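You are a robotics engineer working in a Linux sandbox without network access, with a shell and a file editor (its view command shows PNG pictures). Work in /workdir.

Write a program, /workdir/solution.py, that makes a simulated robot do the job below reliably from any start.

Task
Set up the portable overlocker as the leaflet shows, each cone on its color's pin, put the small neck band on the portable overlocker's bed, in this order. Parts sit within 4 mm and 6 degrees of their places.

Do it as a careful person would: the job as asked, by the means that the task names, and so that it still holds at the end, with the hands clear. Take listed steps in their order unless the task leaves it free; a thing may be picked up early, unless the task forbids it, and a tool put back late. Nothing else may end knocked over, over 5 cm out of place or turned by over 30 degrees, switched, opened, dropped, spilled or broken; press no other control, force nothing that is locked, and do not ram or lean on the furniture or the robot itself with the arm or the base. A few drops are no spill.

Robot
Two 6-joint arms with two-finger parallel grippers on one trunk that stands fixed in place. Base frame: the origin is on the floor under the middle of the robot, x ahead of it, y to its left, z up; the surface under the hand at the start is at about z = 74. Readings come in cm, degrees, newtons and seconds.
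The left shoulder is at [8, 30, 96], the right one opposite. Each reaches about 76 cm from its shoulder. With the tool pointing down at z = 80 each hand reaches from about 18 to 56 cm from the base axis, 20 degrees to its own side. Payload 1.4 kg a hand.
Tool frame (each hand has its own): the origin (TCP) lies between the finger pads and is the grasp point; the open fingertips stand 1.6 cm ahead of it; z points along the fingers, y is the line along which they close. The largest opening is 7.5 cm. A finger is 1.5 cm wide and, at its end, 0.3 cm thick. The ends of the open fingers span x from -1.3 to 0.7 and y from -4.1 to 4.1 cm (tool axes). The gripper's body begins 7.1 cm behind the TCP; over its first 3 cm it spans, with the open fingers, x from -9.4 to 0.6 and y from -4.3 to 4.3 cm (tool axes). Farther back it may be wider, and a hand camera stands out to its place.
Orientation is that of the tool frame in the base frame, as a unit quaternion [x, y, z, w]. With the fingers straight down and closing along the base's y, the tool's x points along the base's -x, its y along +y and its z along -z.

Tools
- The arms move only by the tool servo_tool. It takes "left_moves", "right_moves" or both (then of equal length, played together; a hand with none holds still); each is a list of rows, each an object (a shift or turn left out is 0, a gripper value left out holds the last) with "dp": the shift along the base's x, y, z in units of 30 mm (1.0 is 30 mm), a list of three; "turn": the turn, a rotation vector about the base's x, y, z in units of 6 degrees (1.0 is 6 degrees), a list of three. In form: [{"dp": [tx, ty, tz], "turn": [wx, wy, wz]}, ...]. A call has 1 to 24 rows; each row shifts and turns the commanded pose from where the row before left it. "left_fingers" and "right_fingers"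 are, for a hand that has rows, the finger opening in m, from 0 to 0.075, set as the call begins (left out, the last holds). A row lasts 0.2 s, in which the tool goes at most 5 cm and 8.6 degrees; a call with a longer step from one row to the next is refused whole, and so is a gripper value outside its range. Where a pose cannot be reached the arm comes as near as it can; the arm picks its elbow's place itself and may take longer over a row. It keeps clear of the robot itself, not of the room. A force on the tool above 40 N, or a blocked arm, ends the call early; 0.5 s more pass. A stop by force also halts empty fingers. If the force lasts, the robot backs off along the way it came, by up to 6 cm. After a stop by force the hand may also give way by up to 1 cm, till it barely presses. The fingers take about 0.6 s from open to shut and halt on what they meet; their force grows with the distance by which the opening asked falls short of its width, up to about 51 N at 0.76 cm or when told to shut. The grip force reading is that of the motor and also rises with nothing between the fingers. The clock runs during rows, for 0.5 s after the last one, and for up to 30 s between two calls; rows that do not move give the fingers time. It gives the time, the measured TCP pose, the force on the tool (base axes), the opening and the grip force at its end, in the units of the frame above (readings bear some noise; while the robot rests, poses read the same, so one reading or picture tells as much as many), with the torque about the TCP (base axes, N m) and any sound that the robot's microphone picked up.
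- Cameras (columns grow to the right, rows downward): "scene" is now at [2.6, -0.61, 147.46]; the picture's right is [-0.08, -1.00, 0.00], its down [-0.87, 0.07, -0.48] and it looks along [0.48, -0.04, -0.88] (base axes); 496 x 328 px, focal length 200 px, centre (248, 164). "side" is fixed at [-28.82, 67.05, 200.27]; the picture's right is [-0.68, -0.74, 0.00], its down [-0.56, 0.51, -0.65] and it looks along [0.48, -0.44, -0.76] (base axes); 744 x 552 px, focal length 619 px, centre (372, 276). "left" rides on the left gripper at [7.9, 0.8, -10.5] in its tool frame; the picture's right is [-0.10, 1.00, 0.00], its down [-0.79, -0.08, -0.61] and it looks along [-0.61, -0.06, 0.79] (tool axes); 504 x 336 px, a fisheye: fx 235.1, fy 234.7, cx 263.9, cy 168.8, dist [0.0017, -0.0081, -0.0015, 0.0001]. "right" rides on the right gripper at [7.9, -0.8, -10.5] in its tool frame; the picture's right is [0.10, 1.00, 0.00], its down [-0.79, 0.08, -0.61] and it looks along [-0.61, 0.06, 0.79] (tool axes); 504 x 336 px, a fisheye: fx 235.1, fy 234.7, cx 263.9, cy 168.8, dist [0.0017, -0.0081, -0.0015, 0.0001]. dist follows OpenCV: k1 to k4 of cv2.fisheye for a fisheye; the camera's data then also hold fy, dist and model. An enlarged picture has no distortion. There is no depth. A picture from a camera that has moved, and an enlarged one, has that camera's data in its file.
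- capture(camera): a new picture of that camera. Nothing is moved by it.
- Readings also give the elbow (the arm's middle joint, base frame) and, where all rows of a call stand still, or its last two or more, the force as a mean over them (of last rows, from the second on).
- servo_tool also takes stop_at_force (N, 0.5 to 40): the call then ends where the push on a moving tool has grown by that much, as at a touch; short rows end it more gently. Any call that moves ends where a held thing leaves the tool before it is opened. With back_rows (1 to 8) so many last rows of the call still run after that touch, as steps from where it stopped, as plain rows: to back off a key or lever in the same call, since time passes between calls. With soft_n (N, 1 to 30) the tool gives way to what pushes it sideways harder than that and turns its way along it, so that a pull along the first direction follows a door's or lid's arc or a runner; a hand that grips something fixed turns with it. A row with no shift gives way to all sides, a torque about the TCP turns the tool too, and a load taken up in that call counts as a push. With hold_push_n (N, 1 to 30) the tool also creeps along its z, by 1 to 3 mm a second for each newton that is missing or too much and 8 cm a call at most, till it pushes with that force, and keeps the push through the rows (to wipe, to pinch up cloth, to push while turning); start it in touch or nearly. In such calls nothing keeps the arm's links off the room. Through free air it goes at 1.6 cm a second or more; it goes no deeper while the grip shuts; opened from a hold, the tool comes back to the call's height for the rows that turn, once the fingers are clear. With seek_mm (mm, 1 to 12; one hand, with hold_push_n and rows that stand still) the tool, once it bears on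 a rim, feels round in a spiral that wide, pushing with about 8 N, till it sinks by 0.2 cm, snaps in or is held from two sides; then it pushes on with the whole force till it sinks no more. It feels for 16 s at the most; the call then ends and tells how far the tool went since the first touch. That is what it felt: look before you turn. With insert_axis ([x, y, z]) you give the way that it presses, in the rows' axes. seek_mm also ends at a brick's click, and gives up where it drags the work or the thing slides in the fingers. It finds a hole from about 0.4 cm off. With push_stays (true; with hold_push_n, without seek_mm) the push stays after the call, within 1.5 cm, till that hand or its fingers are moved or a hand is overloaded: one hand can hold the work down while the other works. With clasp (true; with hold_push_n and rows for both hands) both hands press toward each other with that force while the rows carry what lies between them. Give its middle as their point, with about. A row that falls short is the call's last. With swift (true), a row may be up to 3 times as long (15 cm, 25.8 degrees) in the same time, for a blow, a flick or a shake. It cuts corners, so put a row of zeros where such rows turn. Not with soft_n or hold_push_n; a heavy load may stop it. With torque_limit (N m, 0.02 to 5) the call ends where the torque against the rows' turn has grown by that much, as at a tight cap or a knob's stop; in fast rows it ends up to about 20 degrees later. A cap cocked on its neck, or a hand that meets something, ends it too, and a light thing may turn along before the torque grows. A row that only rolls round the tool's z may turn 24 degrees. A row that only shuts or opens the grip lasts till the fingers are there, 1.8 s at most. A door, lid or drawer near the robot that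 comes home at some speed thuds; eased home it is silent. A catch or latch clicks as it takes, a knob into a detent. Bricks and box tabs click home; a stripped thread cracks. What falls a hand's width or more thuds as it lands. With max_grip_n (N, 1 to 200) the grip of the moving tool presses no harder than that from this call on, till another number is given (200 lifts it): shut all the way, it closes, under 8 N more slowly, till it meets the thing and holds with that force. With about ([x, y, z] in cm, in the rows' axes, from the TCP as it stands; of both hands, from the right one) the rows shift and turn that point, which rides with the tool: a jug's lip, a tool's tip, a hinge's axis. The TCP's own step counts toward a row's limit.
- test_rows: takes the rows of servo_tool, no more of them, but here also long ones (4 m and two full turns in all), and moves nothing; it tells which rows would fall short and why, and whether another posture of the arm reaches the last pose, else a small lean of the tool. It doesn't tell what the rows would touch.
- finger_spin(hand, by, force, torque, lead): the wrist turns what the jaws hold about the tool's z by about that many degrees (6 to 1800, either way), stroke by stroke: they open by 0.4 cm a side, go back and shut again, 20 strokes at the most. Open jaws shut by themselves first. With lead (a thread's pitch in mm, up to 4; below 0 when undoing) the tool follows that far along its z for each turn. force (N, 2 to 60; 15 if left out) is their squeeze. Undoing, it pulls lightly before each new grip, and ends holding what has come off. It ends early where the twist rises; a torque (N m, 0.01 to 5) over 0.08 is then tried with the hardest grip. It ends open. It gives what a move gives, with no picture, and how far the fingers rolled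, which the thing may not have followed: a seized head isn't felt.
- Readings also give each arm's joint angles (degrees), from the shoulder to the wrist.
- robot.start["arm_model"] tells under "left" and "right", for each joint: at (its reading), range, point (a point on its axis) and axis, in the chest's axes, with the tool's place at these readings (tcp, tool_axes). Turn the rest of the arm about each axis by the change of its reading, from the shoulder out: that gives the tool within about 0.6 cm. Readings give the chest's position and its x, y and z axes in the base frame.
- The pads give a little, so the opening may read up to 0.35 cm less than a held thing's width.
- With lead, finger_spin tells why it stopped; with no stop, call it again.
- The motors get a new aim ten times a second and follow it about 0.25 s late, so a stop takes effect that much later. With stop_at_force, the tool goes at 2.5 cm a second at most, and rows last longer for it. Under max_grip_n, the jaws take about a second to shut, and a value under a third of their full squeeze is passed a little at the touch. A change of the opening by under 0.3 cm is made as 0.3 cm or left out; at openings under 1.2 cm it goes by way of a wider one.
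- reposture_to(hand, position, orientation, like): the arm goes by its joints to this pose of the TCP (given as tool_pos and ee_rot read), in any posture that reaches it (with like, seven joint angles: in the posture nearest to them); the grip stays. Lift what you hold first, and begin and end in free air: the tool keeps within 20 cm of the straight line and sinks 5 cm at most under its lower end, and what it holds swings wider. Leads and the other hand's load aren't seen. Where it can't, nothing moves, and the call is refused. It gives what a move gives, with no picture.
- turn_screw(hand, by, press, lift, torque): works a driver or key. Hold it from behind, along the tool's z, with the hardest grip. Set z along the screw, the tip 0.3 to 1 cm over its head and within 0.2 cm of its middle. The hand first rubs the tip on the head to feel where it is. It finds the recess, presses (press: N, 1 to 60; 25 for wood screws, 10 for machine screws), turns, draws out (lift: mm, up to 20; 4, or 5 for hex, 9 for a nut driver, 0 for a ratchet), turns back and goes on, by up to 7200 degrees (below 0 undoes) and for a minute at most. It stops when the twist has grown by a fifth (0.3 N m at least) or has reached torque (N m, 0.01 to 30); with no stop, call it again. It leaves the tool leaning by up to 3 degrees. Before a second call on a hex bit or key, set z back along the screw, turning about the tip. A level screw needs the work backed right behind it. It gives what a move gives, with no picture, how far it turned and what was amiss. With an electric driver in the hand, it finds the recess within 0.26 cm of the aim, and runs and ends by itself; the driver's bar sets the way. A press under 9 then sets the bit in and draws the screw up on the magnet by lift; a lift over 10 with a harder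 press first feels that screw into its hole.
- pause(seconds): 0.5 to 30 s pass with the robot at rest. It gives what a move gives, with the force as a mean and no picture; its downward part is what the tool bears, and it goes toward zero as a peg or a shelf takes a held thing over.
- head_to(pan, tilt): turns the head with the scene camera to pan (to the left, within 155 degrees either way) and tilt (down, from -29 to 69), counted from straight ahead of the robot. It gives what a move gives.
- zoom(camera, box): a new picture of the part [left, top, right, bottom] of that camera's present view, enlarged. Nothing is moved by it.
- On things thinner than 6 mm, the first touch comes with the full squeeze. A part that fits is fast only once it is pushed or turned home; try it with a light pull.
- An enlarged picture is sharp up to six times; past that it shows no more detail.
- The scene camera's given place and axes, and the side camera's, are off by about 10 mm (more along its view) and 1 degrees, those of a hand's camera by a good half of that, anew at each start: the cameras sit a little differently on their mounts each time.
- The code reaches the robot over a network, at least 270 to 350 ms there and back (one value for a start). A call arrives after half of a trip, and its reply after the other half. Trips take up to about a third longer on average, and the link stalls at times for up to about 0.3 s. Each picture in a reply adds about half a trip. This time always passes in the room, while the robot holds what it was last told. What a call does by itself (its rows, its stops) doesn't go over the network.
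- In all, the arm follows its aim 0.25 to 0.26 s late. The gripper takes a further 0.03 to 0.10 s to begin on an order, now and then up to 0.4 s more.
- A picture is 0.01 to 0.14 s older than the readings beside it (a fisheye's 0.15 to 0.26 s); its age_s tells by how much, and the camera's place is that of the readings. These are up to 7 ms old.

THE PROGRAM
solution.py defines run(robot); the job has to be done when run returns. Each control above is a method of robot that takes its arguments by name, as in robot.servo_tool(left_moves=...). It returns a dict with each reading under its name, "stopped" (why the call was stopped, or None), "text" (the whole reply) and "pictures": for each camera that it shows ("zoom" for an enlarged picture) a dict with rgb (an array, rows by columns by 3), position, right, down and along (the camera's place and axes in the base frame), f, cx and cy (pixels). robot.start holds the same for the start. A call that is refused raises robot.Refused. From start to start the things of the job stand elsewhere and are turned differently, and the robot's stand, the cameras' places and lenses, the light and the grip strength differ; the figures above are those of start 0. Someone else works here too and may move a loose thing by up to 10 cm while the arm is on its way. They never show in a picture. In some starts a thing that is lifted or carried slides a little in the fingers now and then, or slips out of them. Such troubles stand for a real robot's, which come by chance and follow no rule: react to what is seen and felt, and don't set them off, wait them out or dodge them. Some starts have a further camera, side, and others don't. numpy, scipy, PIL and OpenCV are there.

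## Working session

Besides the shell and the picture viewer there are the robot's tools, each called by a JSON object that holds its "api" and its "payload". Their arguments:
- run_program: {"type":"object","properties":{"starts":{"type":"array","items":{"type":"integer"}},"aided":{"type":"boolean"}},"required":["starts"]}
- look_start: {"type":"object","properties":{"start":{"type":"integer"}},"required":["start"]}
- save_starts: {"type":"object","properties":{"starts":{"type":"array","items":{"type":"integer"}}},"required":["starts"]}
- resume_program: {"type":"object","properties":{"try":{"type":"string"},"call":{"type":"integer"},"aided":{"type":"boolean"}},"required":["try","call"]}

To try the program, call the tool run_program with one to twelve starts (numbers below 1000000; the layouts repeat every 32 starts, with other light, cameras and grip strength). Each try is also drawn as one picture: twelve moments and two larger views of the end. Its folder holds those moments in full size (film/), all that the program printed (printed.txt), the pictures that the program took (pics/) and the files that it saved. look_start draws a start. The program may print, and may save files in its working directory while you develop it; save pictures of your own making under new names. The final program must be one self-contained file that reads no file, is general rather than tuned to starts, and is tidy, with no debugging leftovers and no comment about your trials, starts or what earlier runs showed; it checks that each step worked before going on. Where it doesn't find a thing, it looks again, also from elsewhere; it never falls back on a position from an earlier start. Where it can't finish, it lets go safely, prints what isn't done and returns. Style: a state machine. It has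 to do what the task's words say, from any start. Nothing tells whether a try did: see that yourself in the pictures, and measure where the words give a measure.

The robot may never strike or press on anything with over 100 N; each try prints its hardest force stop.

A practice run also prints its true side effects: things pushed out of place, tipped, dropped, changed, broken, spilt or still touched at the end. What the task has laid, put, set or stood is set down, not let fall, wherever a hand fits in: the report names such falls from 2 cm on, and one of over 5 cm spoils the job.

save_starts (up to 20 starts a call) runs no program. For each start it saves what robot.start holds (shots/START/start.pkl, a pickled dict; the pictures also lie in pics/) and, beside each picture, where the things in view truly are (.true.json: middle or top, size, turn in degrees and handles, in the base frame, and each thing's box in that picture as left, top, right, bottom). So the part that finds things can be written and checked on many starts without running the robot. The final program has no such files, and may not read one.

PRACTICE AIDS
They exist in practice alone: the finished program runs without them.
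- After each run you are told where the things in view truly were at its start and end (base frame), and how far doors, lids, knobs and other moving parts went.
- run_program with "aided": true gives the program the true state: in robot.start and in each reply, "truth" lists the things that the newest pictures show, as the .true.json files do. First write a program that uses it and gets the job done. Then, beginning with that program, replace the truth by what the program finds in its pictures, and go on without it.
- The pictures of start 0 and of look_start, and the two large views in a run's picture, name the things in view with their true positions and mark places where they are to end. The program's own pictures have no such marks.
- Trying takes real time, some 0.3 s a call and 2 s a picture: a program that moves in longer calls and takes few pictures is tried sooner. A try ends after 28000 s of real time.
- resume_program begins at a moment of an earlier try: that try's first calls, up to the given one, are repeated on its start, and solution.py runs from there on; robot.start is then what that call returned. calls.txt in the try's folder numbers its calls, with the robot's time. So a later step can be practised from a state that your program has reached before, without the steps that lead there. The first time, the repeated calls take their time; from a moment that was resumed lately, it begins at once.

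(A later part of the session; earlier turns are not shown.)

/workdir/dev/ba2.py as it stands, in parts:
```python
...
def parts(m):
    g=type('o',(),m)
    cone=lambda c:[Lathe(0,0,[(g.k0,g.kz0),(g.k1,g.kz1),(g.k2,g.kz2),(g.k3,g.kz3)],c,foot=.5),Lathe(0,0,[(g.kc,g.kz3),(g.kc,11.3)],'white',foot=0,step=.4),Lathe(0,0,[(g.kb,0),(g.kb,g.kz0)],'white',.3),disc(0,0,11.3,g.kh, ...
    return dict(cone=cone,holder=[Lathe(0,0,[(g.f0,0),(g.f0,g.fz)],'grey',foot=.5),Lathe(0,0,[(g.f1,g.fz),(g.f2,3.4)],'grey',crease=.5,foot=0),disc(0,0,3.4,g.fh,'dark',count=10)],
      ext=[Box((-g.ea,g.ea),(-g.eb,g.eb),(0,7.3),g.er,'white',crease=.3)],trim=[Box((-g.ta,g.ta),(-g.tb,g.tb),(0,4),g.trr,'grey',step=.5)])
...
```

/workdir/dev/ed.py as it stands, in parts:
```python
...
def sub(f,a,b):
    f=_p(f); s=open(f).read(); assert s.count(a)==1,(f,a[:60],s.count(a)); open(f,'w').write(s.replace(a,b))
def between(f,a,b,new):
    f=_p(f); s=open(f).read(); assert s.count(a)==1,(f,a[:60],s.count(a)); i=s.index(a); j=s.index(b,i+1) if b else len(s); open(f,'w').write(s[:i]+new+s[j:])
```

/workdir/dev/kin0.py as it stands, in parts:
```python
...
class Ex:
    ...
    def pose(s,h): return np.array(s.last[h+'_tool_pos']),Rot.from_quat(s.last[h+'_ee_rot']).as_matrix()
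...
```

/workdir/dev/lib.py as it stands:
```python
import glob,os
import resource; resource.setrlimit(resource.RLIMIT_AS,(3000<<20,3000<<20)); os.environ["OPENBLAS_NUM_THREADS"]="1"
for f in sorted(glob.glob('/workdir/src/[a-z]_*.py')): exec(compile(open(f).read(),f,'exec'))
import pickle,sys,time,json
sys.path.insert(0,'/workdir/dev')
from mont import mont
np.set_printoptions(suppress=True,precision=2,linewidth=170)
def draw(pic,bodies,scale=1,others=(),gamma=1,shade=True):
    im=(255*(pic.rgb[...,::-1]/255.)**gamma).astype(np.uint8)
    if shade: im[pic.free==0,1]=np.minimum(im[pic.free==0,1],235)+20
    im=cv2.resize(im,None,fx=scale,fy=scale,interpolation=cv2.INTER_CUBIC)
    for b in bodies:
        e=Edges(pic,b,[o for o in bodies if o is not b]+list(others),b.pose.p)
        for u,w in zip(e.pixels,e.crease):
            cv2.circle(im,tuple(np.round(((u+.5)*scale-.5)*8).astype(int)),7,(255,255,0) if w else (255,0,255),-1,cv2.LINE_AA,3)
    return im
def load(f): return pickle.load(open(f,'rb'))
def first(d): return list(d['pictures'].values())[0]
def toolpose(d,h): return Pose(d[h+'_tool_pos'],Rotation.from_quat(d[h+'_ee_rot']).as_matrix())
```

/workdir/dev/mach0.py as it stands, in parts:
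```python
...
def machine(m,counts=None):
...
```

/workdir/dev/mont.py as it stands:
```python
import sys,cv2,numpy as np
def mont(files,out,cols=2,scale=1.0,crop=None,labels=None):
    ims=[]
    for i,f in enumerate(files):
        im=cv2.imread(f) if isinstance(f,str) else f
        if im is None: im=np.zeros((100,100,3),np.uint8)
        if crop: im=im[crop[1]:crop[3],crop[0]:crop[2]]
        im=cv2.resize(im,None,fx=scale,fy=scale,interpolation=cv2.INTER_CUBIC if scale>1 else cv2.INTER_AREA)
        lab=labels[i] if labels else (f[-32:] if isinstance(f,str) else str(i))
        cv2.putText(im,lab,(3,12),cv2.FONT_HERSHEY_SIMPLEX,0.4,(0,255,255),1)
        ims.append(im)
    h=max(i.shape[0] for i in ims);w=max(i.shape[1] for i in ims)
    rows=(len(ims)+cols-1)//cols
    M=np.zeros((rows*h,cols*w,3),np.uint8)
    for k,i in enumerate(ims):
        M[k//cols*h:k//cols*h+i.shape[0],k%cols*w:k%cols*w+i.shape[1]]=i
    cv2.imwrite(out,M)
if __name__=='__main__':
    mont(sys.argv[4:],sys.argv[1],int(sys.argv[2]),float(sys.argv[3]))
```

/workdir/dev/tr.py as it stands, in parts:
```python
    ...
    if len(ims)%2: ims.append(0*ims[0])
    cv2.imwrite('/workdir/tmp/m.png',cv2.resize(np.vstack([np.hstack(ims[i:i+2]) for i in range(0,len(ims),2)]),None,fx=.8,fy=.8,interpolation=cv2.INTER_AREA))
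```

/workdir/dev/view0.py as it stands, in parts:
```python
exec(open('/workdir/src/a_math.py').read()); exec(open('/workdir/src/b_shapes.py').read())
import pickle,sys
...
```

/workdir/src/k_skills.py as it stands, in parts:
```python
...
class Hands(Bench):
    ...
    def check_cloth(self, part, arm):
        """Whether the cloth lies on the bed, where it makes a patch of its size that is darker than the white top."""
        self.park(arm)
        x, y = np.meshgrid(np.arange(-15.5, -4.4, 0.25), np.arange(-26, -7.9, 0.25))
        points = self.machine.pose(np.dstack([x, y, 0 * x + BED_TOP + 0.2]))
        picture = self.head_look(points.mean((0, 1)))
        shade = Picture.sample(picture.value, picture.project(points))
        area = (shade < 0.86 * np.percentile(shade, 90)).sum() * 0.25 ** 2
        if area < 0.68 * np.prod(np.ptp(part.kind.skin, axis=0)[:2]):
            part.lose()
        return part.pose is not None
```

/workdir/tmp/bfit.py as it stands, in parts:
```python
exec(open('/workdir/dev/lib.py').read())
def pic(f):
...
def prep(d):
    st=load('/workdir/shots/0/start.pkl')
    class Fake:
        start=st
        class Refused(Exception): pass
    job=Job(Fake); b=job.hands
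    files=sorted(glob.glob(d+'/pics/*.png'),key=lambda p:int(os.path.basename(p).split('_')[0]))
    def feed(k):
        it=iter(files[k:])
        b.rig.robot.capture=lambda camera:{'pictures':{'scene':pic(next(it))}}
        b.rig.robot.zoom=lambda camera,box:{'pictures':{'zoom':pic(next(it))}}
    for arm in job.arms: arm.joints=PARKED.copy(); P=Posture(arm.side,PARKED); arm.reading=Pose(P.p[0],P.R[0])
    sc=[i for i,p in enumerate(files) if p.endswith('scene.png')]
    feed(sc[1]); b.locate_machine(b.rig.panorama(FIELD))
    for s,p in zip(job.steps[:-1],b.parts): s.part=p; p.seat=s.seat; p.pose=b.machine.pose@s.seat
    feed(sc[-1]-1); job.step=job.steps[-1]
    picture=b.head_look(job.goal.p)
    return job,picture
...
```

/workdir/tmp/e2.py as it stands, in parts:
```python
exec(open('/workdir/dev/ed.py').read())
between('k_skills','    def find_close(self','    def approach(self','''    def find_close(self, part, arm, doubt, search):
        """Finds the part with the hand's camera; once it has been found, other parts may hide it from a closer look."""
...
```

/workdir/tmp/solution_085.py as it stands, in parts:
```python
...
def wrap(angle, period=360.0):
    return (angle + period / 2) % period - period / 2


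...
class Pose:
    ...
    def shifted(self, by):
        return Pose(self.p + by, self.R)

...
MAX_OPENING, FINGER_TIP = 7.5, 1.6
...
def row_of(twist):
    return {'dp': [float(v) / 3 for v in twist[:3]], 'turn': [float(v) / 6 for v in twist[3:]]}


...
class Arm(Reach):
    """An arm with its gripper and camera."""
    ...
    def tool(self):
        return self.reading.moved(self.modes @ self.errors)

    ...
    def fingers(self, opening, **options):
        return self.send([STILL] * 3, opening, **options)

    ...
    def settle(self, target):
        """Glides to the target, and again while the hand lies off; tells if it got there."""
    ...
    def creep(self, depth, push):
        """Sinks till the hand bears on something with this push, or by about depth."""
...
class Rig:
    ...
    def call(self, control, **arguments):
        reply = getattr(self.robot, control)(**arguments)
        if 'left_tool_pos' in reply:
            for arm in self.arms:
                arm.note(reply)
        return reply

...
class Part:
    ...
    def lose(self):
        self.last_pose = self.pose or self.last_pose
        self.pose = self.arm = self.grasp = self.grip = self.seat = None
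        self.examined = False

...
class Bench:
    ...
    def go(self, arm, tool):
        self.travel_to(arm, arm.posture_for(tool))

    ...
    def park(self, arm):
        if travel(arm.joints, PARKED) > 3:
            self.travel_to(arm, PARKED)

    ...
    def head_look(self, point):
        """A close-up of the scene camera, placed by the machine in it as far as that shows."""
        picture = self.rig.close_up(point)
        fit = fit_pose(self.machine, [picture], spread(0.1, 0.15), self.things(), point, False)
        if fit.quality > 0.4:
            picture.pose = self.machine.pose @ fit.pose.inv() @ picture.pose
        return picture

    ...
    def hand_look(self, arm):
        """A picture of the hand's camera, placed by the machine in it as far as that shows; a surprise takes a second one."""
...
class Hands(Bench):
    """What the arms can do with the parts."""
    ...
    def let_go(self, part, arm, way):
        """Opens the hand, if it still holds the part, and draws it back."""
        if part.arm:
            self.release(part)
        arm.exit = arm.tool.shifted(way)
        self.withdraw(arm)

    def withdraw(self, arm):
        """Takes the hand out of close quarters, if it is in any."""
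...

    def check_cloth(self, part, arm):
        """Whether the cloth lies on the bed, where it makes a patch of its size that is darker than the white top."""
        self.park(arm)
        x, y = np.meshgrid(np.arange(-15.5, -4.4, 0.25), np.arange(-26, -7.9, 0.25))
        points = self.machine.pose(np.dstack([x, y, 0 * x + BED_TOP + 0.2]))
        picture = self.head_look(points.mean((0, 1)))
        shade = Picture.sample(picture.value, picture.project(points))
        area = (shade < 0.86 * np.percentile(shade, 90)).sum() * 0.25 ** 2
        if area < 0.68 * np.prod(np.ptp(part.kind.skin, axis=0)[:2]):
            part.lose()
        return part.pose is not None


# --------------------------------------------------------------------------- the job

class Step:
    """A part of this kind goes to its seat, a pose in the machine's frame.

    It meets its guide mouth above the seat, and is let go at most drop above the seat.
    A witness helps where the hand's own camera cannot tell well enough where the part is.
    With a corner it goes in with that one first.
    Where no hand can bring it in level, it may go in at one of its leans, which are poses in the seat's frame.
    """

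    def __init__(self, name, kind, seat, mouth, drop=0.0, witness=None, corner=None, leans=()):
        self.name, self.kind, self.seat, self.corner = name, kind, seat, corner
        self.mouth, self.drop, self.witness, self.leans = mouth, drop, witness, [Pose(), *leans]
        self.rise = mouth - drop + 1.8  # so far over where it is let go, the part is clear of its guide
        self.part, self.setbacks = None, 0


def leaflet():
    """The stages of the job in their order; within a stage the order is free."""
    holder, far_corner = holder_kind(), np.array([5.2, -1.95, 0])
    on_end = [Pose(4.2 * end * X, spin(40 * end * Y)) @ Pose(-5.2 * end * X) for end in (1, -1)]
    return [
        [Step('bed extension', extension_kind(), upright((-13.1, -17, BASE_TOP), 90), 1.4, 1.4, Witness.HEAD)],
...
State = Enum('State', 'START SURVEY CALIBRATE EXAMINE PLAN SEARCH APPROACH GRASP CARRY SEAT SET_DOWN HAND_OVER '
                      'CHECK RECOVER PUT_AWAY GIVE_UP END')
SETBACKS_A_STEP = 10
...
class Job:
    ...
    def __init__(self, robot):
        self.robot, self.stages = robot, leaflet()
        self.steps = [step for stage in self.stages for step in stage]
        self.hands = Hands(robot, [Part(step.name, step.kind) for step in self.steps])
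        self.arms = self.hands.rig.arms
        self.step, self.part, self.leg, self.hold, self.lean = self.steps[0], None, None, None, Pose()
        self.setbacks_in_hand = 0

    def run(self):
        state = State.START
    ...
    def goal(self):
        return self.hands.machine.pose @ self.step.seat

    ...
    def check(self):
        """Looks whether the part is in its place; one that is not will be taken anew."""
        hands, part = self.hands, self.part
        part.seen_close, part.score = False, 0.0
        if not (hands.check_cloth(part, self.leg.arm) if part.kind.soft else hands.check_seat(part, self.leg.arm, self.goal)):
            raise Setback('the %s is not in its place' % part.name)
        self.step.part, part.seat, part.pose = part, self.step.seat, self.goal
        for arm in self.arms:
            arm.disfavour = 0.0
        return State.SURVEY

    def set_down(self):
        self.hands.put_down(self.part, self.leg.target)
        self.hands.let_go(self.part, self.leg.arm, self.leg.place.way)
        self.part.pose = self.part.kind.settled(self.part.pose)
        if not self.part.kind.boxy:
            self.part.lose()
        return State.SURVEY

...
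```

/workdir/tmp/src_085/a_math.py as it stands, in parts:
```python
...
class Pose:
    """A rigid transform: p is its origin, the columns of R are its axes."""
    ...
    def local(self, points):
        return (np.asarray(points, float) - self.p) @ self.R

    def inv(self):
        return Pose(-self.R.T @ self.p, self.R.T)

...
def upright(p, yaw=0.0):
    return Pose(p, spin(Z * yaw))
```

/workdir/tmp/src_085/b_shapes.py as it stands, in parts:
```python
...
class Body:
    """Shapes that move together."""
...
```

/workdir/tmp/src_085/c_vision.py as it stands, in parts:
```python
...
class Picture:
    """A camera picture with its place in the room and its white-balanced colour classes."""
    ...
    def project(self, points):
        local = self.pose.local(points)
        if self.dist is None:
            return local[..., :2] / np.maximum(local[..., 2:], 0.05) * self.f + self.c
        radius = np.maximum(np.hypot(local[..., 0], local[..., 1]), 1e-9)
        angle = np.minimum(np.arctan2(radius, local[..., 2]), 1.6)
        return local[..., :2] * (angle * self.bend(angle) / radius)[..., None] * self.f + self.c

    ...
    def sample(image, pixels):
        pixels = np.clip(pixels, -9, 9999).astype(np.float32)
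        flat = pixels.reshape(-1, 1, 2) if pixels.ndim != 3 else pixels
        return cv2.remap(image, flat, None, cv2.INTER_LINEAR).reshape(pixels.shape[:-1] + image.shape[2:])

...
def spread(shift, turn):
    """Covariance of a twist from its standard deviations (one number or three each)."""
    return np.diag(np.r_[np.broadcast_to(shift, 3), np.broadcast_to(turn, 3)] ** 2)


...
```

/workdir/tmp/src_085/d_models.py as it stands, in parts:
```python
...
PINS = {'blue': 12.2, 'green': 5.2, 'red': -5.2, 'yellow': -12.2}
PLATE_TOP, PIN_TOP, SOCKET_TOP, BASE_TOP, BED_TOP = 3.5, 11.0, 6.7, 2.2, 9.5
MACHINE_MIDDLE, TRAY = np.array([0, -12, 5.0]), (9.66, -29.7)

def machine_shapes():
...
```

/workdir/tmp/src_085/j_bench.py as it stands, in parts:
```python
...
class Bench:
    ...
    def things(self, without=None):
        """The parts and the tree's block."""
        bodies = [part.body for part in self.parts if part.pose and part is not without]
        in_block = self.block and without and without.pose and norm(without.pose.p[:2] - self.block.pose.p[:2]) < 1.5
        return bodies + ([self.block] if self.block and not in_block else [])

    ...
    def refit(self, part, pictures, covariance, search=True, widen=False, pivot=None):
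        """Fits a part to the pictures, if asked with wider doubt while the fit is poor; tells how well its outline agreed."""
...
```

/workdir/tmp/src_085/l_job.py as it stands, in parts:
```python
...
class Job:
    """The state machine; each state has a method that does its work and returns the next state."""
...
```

```bash
cd /workdir && cat > tmp/bfit2.py <<'EOF'
exec(open('/workdir/dev/lib.py').read())
st=load('/workdir/shots/0/start.pkl')
class Fake:
    start=st
    class Refused(Exception): pass
job=Job(Fake); b=job.hands; job.step=job.steps[-1]; part=b.parts[-1]; ims=[]
for f in '123':
    for d,dd,M in load(f'/workdir/tmp/b{f}.pkl'):
        p=Picture.__new__(Picture); p.__dict__={k:Pose(*v) if k in('pose','given') else v for k,v in dd.items()}
        b.machine=Body(machine_shapes(),Pose(*M))
        for s,q in zip(job.steps[:-1],b.parts): q.seat=s.seat; q.pose=b.machine.pose@s.seat
        part.pose=job.goal
        q=b.refit(part,[p],spread((1.4,1.4,0.1),(0.3,0.3,7)))
        loc=b.machine.pose.inv()@part.pose; x,y,_=loc(part.kind.skin).T
        over=max(-15.85-x.min(),-26.5-y.min(),y.max()+7.3)
        print(d[-12:],f'q{q:.2f} dx {loc.p[0]+11:.1f} dy {loc.p[1]+17:.1f} yaw {loc.yaw-90:.0f} over {over:.1f}')
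        im=draw(p,[part.body],1,b.things(part)); cv2.putText(im,f'{d[-3:]} q{q:.2f} o{over:.1f}',(5,30),0,1,(0,0,255),2); ims.append(cv2.resize(im,None,fx=.62,fy=.62,interpolation=cv2.INTER_AREA))
cv2.imwrite('/workdir/tmp/m.png',np.vstack([np.hstack(ims[i:i+6]) for i in range(0,36,6)]))
EOF
python tmp/bfit2.py
```

```text
081_start204 q0.65 dx 0.3 dy 0.2 yaw -4 over -1.0
081_start205 q0.47 dx -0.6 dy -0.3 yaw -0 over -0.8
081_start206 q0.62 dx -1.4 dy -0.6 yaw 0 over 0.0
081_start207 q0.65 dx 0.5 dy 0.0 yaw 0 over -1.3
081_start208 q0.45 dx 1.2 dy -1.2 yaw 1 over -0.1
081_start209 q0.52 dx -1.3 dy 1.3 yaw 0 over -0.1
082_start210 q0.38 dx -1.4 dy -1.2 yaw 0 over 0.0
082_start211 q0.69 dx -1.4 dy -0.4 yaw 1 over 0.1
082_start212 q0.56 dx -1.6 dy -0.8 yaw -0 over 0.2
082_start213 q0.45 dx -0.3 dy -0.8 yaw 12 over 0.6
082_start214 q0.50 dx -1.6 dy -1.5 yaw 0 over 0.2
082_start215 q0.43 dx -1.7 dy -0.9 yaw 15 over 2.2
083_start216 q0.56 dx -1.3 dy 1.4 yaw 1 over 0.0
083_start217 q0.39 dx -1.4 dy 0.4 yaw 0 over 0.0
083_start218 q0.33 dx 0.2 dy 1.5 yaw 4 over 0.2
083_start219 q0.50 dx -1.4 dy -1.2 yaw 1 over 0.1
083_start220 q0.41 dx -2.6 dy 1.3 yaw 1 over 1.3
083_start221 q0.47 dx -1.6 dy 2.8 yaw 0 over 1.3
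084_start222 q0.50 dx -1.5 dy -1.2 yaw 0 over 0.1
084_start223 q0.41 dx -1.7 dy -0.3 yaw 8 over 1.4
084_start224 q0.48 dx -1.2 dy -1.2 yaw 1 over -0.0
084_start225 q0.41 dx -3.3 dy -0.2 yaw 1 over 2.0
084_start226 q0.61 dx -1.4 dy -0.7 yaw -1 over 0.2
084_start227 q0.36 dx -1.5 dy 1.5 yaw 1 over 0.1
085_start227 q0.30 dx -0.7 dy -0.4 yaw 4 over -0.2
085_start228 q0.46 dx -1.5 dy -1.2 yaw 0 over 0.1
085_start229 q0.44 dx -1.5 dy -1.1 yaw -0 over 0.1
085_start230 q0.49 dx -1.6 dy -1.2 yaw 0 over 0.2
085_start231 q0.51 dx -0.3 dy -0.7 yaw -3 over -0.4
085_start232 q0.55 dx 0.6 dy -0.8 yaw -7 over -0.1
086_start233 q0.19 dx -0.2 dy -0.4 yaw 0 over -0.9
086_start234 q0.62 dx -2.8 dy -0.5 yaw 11 over 2.9
086_start235 q0.53 dx 0.2 dy -0.5 yaw 13 over 0.2
086_start236 q0.43 dx 0.6 dy -0.2 yaw -1 over -1.0
086_start237 q0.43 dx 0.4 dy -1.0 yaw -6 over 0.0
086_start238 q0.48 dx -1.1 dy 1.3 yaw -1 over -0.2
```

View /workdir/tmp/m.png

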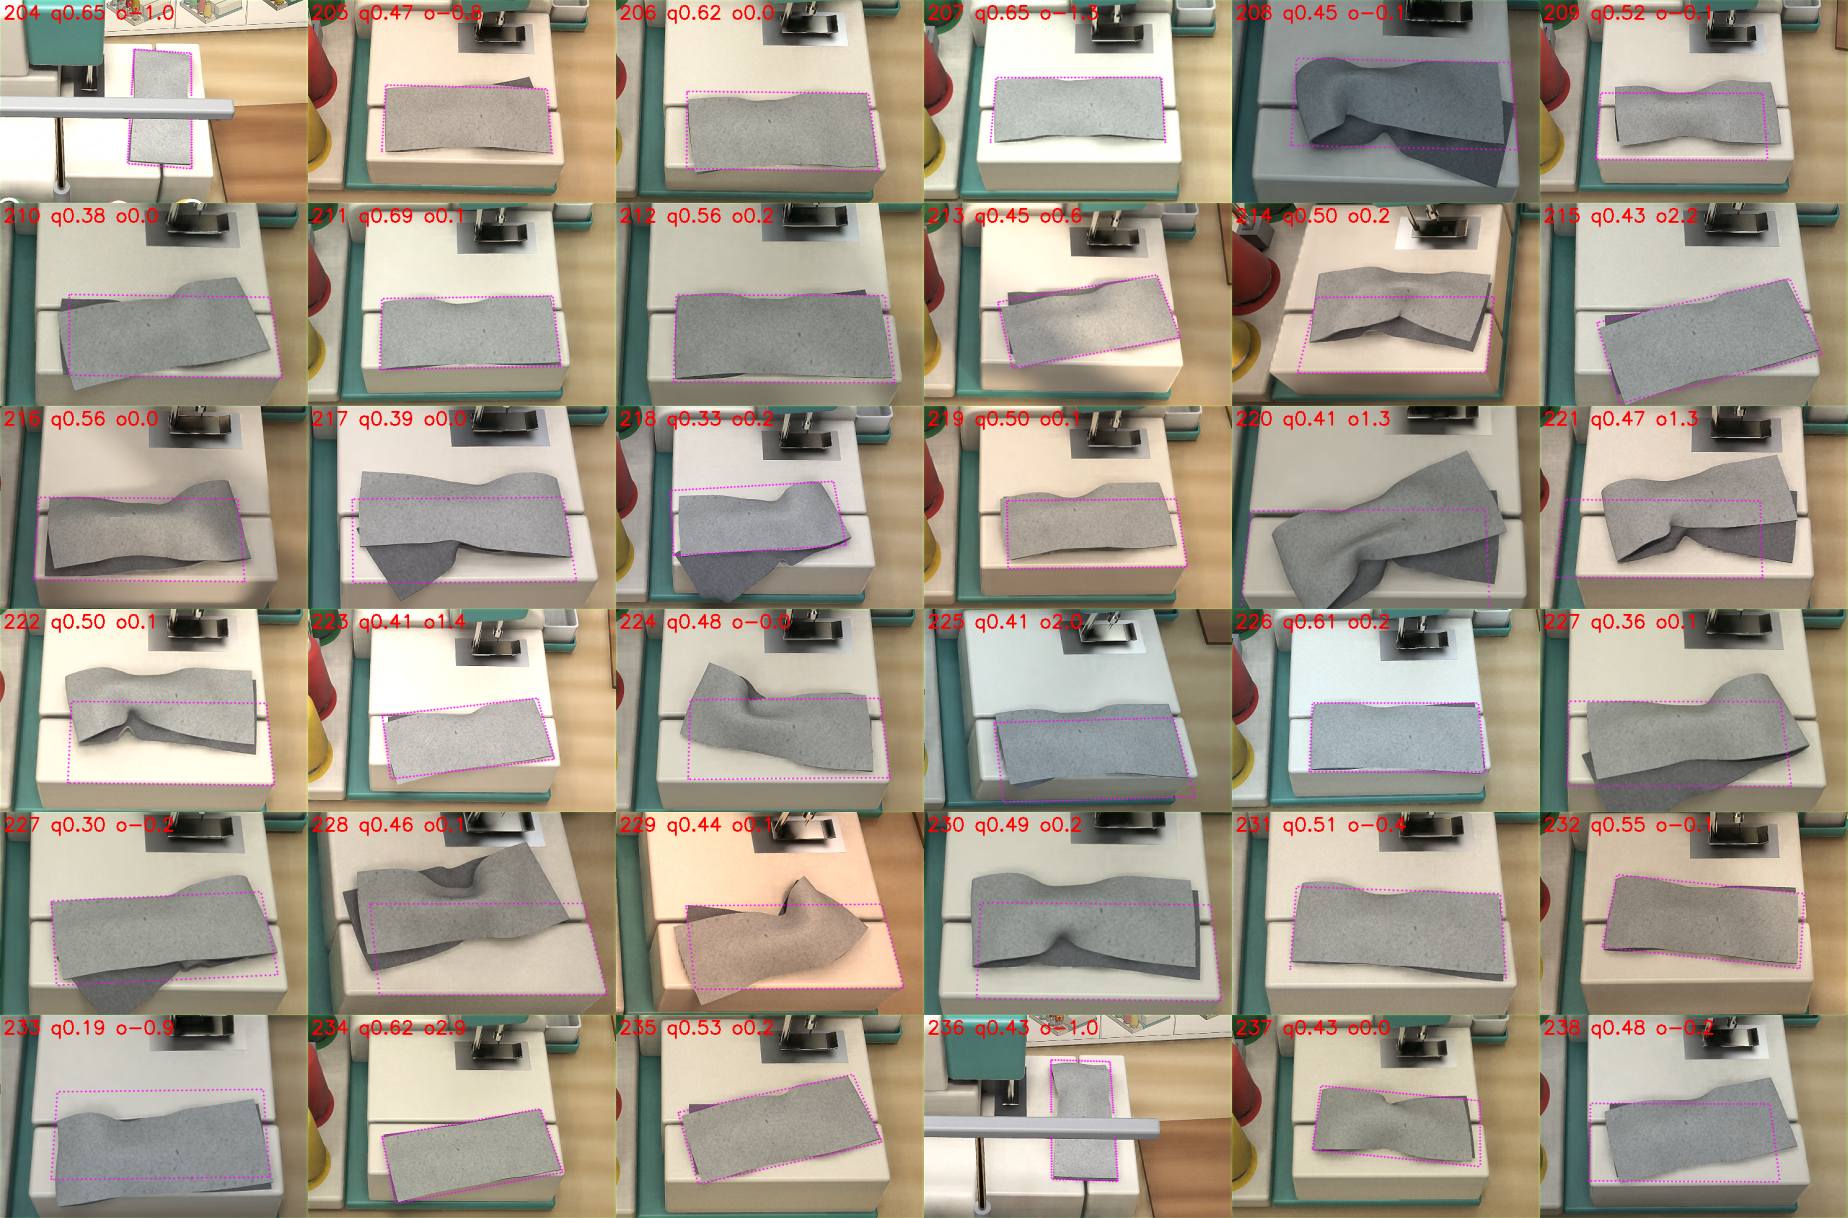

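```bash
cd /workdir && python - <<'EOF'
s=open('tmp/bfit2.py').read()
s=s.replace("        q=b.refit(part,[p],spread((1.4,1.4,0.1),(0.3,0.3,7)))\n","""        x, y = np.meshgrid(np.arange(-15.5, -4.4, 0.25), np.arange(-26, -7.9, 0.25))
        points = np.dstack([x, y, 0 * x + BED_TOP + 0.2])
        shade = Picture.sample(p.value, p.project(b.machine.pose(points)))
        dark = shade < 0.86 * np.percentile(shade, 90)
        half = part.kind.skin.max(0)[:2]; t=time.time()
        poses = [upright((x, y, BED_TOP), yaw) for x, y, yaw in product(np.arange(-15, -8, 0.25), np.arange(-19, -14.9, 0.5), range(70, 111, 4))]
        best = max(poses, key=lambda pose: (2 * dark - 1)[(np.abs(pose.local(points)[..., :2]) < half).all(-1)].sum())
        part.pose=b.machine.pose@best; q=dark.sum()/16/(4*half.prod())
""")
open('tmp/bfit3.py','w').write(s)
EOF
time python tmp/bfit3.py
```

```text
081_start204 q0.93 dx 0.3 dy 0.0 yaw -4 over -1.1
081_start205 q1.05 dx -0.5 dy -0.5 yaw 0 over -0.8
081_start206 q0.94 dx -1.8 dy -0.5 yaw 4 over 0.9
081_start207 q0.99 dx 0.5 dy 0.0 yaw 0 over -1.3
081_start208 q1.11 dx 0.8 dy -1.5 yaw -4 over 0.4
081_start209 q1.00 dx -0.5 dy 0.0 yaw 4 over -0.3
082_start210 q0.99 dx -1.2 dy -0.0 yaw 12 over 1.5
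082_start211 q0.95 dx -1.8 dy -0.5 yaw 4 over 0.9
082_start212 q0.97 dx -1.2 dy -0.5 yaw 0 over -0.2
082_start213 q1.14 dx -0.2 dy -0.5 yaw 8 over -0.0
082_start214 q1.02 dx 1.0 dy -1.0 yaw -4 over -0.1
082_start215 q0.92 dx -1.5 dy -1.0 yaw 12 over 1.7
083_start216 q1.29 dx -0.8 dy 0.5 yaw 4 over -0.1
083_start217 q1.13 dx 0.0 dy 0.0 yaw -4 over -0.8
083_start218 q1.03 dx -1.0 dy 1.0 yaw 4 over 0.2
083_start219 q1.07 dx -0.8 dy -0.5 yaw 8 over 0.5
083_start220 q0.98 dx -1.0 dy -0.0 yaw 16 over 1.7
083_start221 q1.16 dx 1.0 dy -0.5 yaw 16 over -0.3
084_start222 q0.99 dx 1.5 dy -0.5 yaw 0 over -0.8
084_start223 q0.88 dx -1.7 dy -0.5 yaw 8 over 1.5
084_start224 q0.96 dx 0.0 dy -1.0 yaw -12 over 0.2
084_start225 q0.88 dx -2.2 dy -0.0 yaw 4 over 1.4
084_start226 q0.95 dx -1.5 dy -0.5 yaw 0 over 0.1
084_start227 q1.02 dx -1.0 dy 0.0 yaw 8 over 0.7
085_start227 q1.09 dx -0.5 dy -0.5 yaw 8 over 0.2
085_start228 q1.04 dx 1.8 dy 0.5 yaw 12 over -0.5
085_start229 q0.88 dx -1.2 dy 1.5 yaw 12 over 1.5
085_start230 q1.03 dx 0.2 dy -0.5 yaw 0 over -0.8
085_start231 q1.04 dx -0.2 dy -1.0 yaw -4 over -0.1
085_start232 q1.02 dx 0.5 dy -0.5 yaw -8 over -0.4
086_start233 q0.90 dx -1.8 dy -0.5 yaw 4 over 0.9
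086_start234 q0.83 dx -2.7 dy -0.5 yaw 12 over 3.0
086_start235 q1.05 dx 0.2 dy -0.5 yaw 12 over -0.0
086_start236 q0.98 dx 0.5 dy 0.0 yaw 0 over -1.3
086_start237 q1.03 dx 0.5 dy -1.0 yaw -8 over 0.1
086_start238 q1.03 dx 0.0 dy 0.0 yaw 12 over 0.2
real	0m12.061s
user	0m11.946s
sys	0m0.108s
```

View /workdir/tmp/m.png

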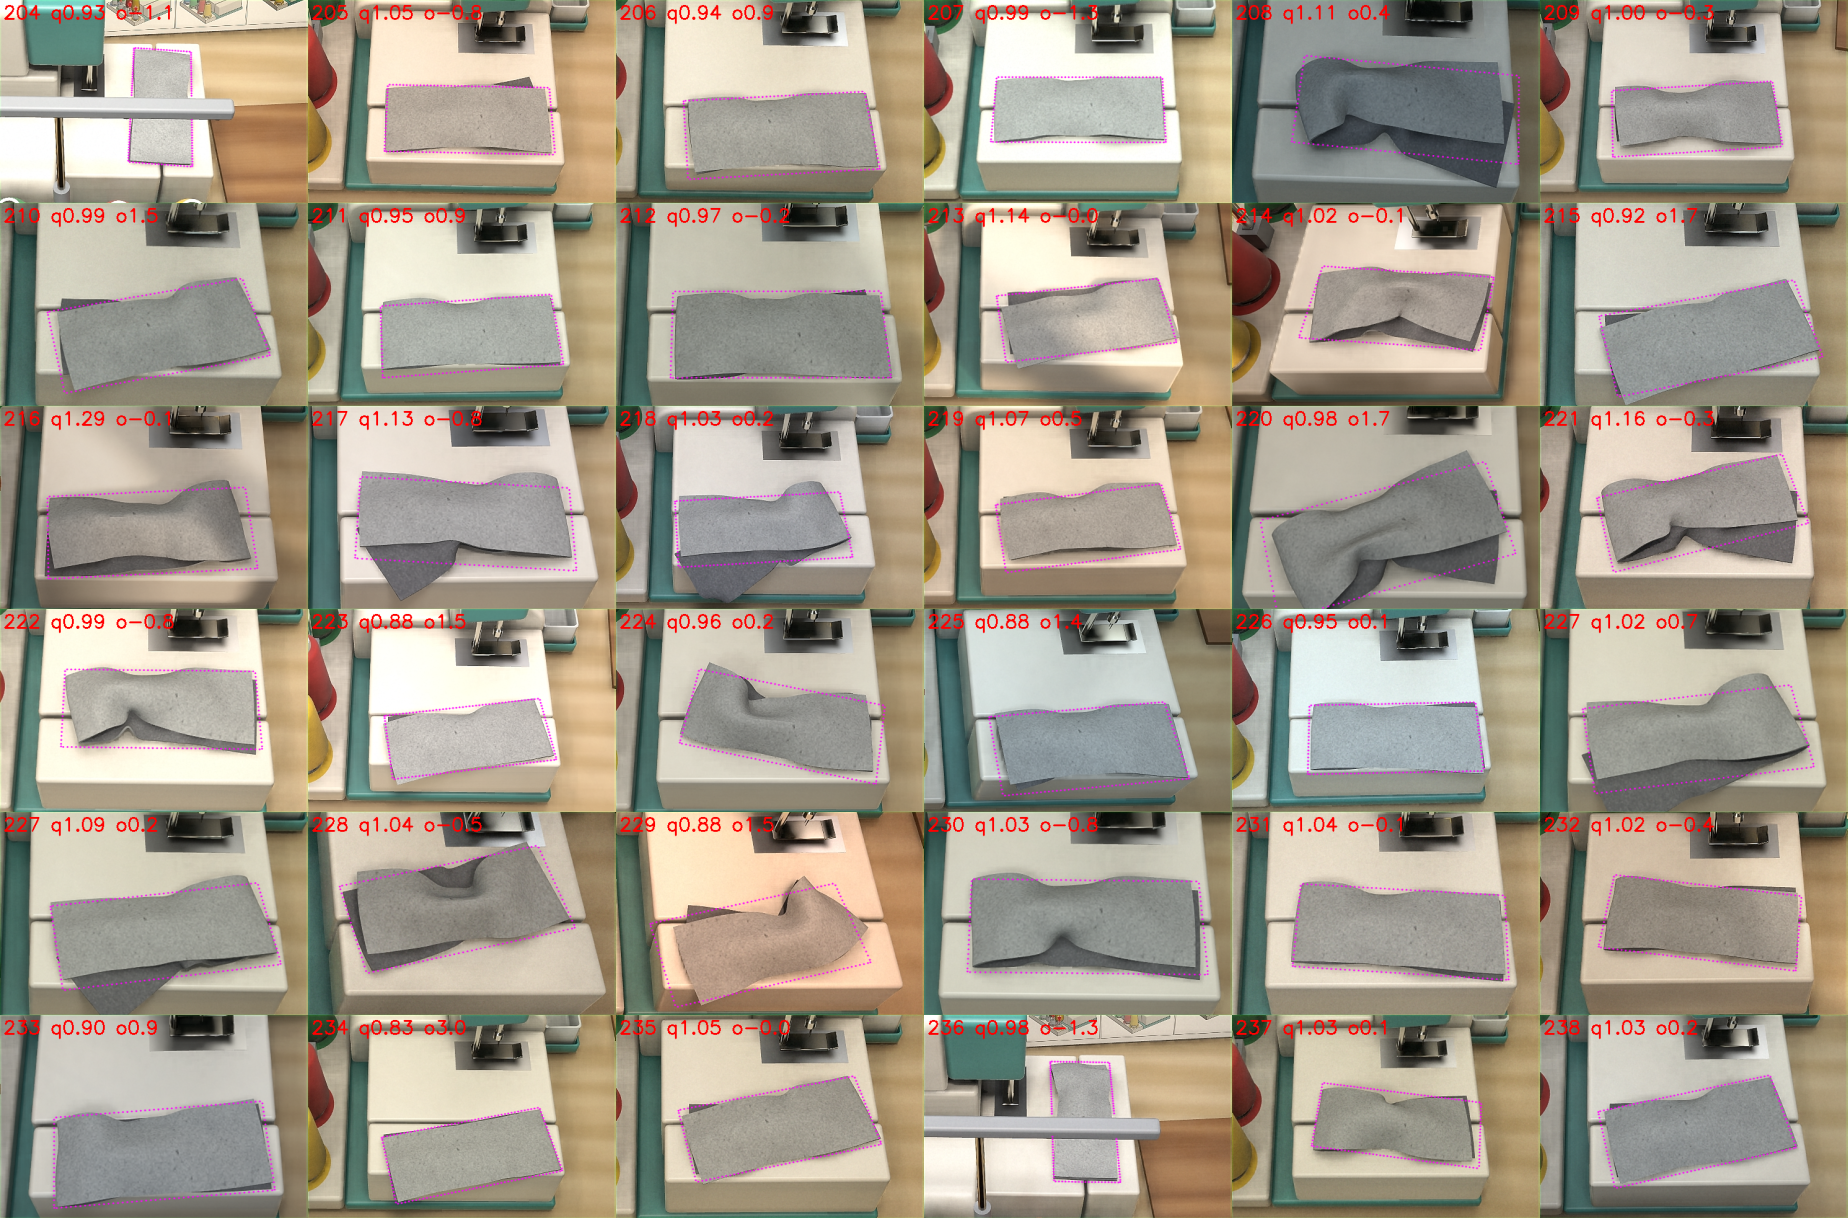

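```bash
cd /workdir && cat > tmp/e3.py <<'EOF'
exec(open('/workdir/dev/ed.py').read())
between('k_skills','    def check_cloth(self',None,'''    def check_cloth(self, part, arm):
        """Whether and how the cloth lies on the bed, where it makes a patch of its size that is darker than the white top."""
        self.park(arm)
        points = np.array(list(product(np.arange(-15.5, -4.4, 0.25), np.arange(-26, -7.9, 0.25), [BED_TOP + 0.2])))
        picture = self.head_look(self.machine.pose(points.mean(0)))
        shade = Picture.sample(picture.value, picture.project(self.machine.pose(points)))
        dark, size = shade < 0.86 * np.percentile(shade, 90), np.ptp(part.kind.skin, axis=0)[:2]
        if dark.sum() * 0.25 ** 2 < 0.68 * size.prod():
            part.lose()
            return False
        poses = (upright((x, y, BED_TOP), yaw)
                 for x, y, yaw in product(np.arange(-15, -8, 0.25), np.arange(-19, -14.9, 0.5), range(70, 111, 4)))
        best = max(poses, key=lambda pose: (2 * dark - 1) @ (np.abs(pose.local(points)[:, :2]) < size / 2).all(1))
        part.pose = self.machine.pose @ best
        return True

    def overhang(self, part):
        """How far the cloth reaches over the bed's free edge."""
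        return BED_EDGE - self.machine.pose.local(part.pose(part.kind.skin))[:, 0].min()

    def slide(self, part, arm, site, goal):
        """Takes cloth loosely between the fingers, nearer its outer end if it lies askew, and slides it to the goal."""
        spot = np.clip(0.12 * wrap(part.pose.yaw - goal.yaw), -2, 2) * X
        start, end = (site.tool.shifted(pose(spot) - goal.p) for pose in (part.pose, goal))
        arm.fingers(MAX_OPENING)
        self.go(arm, start.shifted(site.way))
        self.hand_look(arm)
        arm.exit = arm.tool
        if arm.settle(start.shifted(0.6 * Z)):
            arm.creep(2.5, 3)
            arm.fingers(5.8)
            rows = [row_of(np.r_[(end.p - arm.tool.p) * (X + Y) / 10, 0, 0, 0])] * 10
            arm.send(rows, hold_push_n=2, insert_axis=[0, 0, -1])
            arm.fingers(MAX_OPENING)
        self.let_go(part, arm, site.way)
''')
sub('d_models' if 'BED_TOP = 3.5' in open('/workdir/src/d_models.py').read() else 'b_shapes','MACHINE_MIDDLE, TRAY = np.array([0, -12, 5.0]), (9.66, -29.7)','MACHINE_MIDDLE, TRAY, BED_EDGE = np.array([0, -12, 5.0]), (9.66, -29.7), -15.85')
sub('l_job',"'CHECK RECOVER","'CHECK TIDY RECOVER")
sub('l_job','''        self.setbacks_in_hand = 0

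    def run''','''        self.setbacks_in_hand = self.tidyings = 0

    def run''')
sub('l_job','''        self.step.part, part.seat, part.pose = part''','''        if part.kind.soft and hands.overhang(part) > 0.6 and self.leg.final and self.tidyings < 2:
            return State.TIDY
        self.step.part, part.seat, part.pose = part''')
sub('l_job','''    def set_down(self):''','''    def tidy(self):
        """Slides cloth that hangs over the bed's edge further in; where the hand cannot get there, it stays as it lies."""
        self.tidyings += 1
        try:
            self.hands.slide(self.part, self.leg.arm, self.leg.place, self.goal)
        except Setback as trouble:
            print('setback:', trouble)
            self.hands.withdraw(self.leg.arm)
        return State.CHECK

    def set_down(self):''')
EOF
python tmp/e3.py && cat > dev/x_tidy.py <<'EOF'
_leaflet=leaflet
def leaflet():
    return _leaflet()
_init3=Job.__init__
def init3(self,robot):
    _init3(self,robot)
    self.stages=[self.stages[0],self.stages[-1]]; self.steps=[self.steps[0],self.steps[-1]]
Job.__init__=init3
def snapshot(job): pass
_pd=Hands.put_down
def put_down(self,part,goal):
    if part.kind.soft: goal=goal@upright((0,1.6,0),np.random.default_rng(int(DBG['clock']*10)).uniform(-6,10))
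    _pd(self,part,goal)
Hands.put_down=put_down
_cc=Hands.check_cloth
def check_cloth(self,part,arm):
    r=_cc(self,part,arm)
    if r:
        l=self.machine.pose.inv()@part.pose; print(f'band {DBG["calls"]}: dx {l.p[0]+11:.1f} dy {l.p[1]+17:.1f} yaw {l.yaw-90:.0f} over {self.overhang(part):.1f}')
    else: print('band not seen')
    return r
Hands.check_cloth=check_cloth
_send=Arm.send
def send(self,rows,opening=None,**o):
    r=_send(self,rows,opening,**o)
    if DBG.get('slide'):
        say('  slide',len(rows),opening,o.get('hold_push_n'),DBG['slide'].pose.local(self.tool.p),self.opening,r[self.name+'_force'])
        if opening is not None or o.get('hold_push_n')==2: self.rig.call('capture',camera=self.name)
    return r
Arm.send=send
_sl=Hands.slide
def slide(self,*a):
    DBG['slide']=self.machine
    try: _sl(self,*a)
    finally: DBG['slide']=None
Hands.slide=slide
EOF
python dev/build.py dbg x_tidy && diff <(cat src/[a-z]_*.py) tmp/solution_085.py | head -120
```

```text
3065 lines 157 kB
687c687
< MACHINE_MIDDLE, TRAY, BED_EDGE = np.array([0, -12, 5.0]), (9.66, -29.7), -15.85
---
> MACHINE_MIDDLE, TRAY = np.array([0, -12, 5.0]), (9.66, -29.7)
2564c2564
<         """Whether and how the cloth lies on the bed, where it makes a patch of its size that is darker than the white top."""
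---
>         """Whether the cloth lies on the bed, where it makes a patch of its size that is darker than the white top."""
2566,2570c2566,2571
<         points = np.array(list(product(np.arange(-15.5, -4.4, 0.25), np.arange(-26, -7.9, 0.25), [BED_TOP + 0.2])))
<         picture = self.head_look(self.machine.pose(points.mean(0)))
<         shade = Picture.sample(picture.value, picture.project(self.machine.pose(points)))
<         dark, size = shade < 0.86 * np.percentile(shade, 90), np.ptp(part.kind.skin, axis=0)[:2]
<         if dark.sum() * 0.25 ** 2 < 0.68 * size.prod():
---
>         x, y = np.meshgrid(np.arange(-15.5, -4.4, 0.25), np.arange(-26, -7.9, 0.25))
>         points = self.machine.pose(np.dstack([x, y, 0 * x + BED_TOP + 0.2]))
>         picture = self.head_look(points.mean((0, 1)))
>         shade = Picture.sample(picture.value, picture.project(points))
>         area = (shade < 0.86 * np.percentile(shade, 90)).sum() * 0.25 ** 2
>         if area < 0.68 * np.prod(np.ptp(part.kind.skin, axis=0)[:2]):
2572,2597c2573
<             return False
<         poses = (upright((x, y, BED_TOP), yaw)
<                  for x, y, yaw in product(np.arange(-15, -8, 0.25), np.arange(-19, -14.9, 0.5), range(70, 111, 4)))
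<         best = max(poses, key=lambda pose: (2 * dark - 1) @ (np.abs(pose.local(points)[:, :2]) < size / 2).all(1))
<         part.pose = self.machine.pose @ best
<         return True
< 
<     def overhang(self, part):
<         """How far the cloth reaches over the bed's free edge."""
<         return BED_EDGE - self.machine.pose.local(part.pose(part.kind.skin))[:, 0].min()
< 
<     def slide(self, part, arm, site, goal):
<         """Takes cloth loosely between the fingers, nearer its outer end if it lies askew, and slides it to the goal."""
<         spot = np.clip(0.12 * wrap(part.pose.yaw - goal.yaw), -2, 2) * X
<         start, end = (site.tool.shifted(pose(spot) - goal.p) for pose in (part.pose, goal))
<         arm.fingers(MAX_OPENING)
<         self.go(arm, start.shifted(site.way))
<         self.hand_look(arm)
<         arm.exit = arm.tool
<         if arm.settle(start.shifted(0.6 * Z)):
<             arm.creep(2.5, 3)
<             arm.fingers(5.8)
<             rows = [row_of(np.r_[(end.p - arm.tool.p) * (X + Y) / 10, 0, 0, 0])] * 10
<             arm.send(rows, hold_push_n=2, insert_axis=[0, 0, -1])
<             arm.fingers(MAX_OPENING)
<         self.let_go(part, arm, site.way)
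---
>         return part.pose is not None
2632c2608
<                       'CHECK TIDY RECOVER PUT_AWAY GIVE_UP END')
---
>                       'CHECK RECOVER PUT_AWAY GIVE_UP END')
2646c2622
<         self.setbacks_in_hand = self.tidyings = 0
---
>         self.setbacks_in_hand = 0
2783,2784d2758
<         if part.kind.soft and hands.overhang(part) > 0.6 and self.leg.final and self.tidyings < 2:
<             return State.TIDY
2789,2798d2762
< 
<     def tidy(self):
<         """Slides cloth that hangs over the bed's edge further in; where the hand cannot get there, it stays as it lies."""
<         self.tidyings += 1
<         try:
<             self.hands.slide(self.part, self.leg.arm, self.leg.place, self.goal)
<         except Setback as trouble:
<             print('setback:', trouble)
<             self.hands.withdraw(self.leg.arm)
<         return State.CHECK
```

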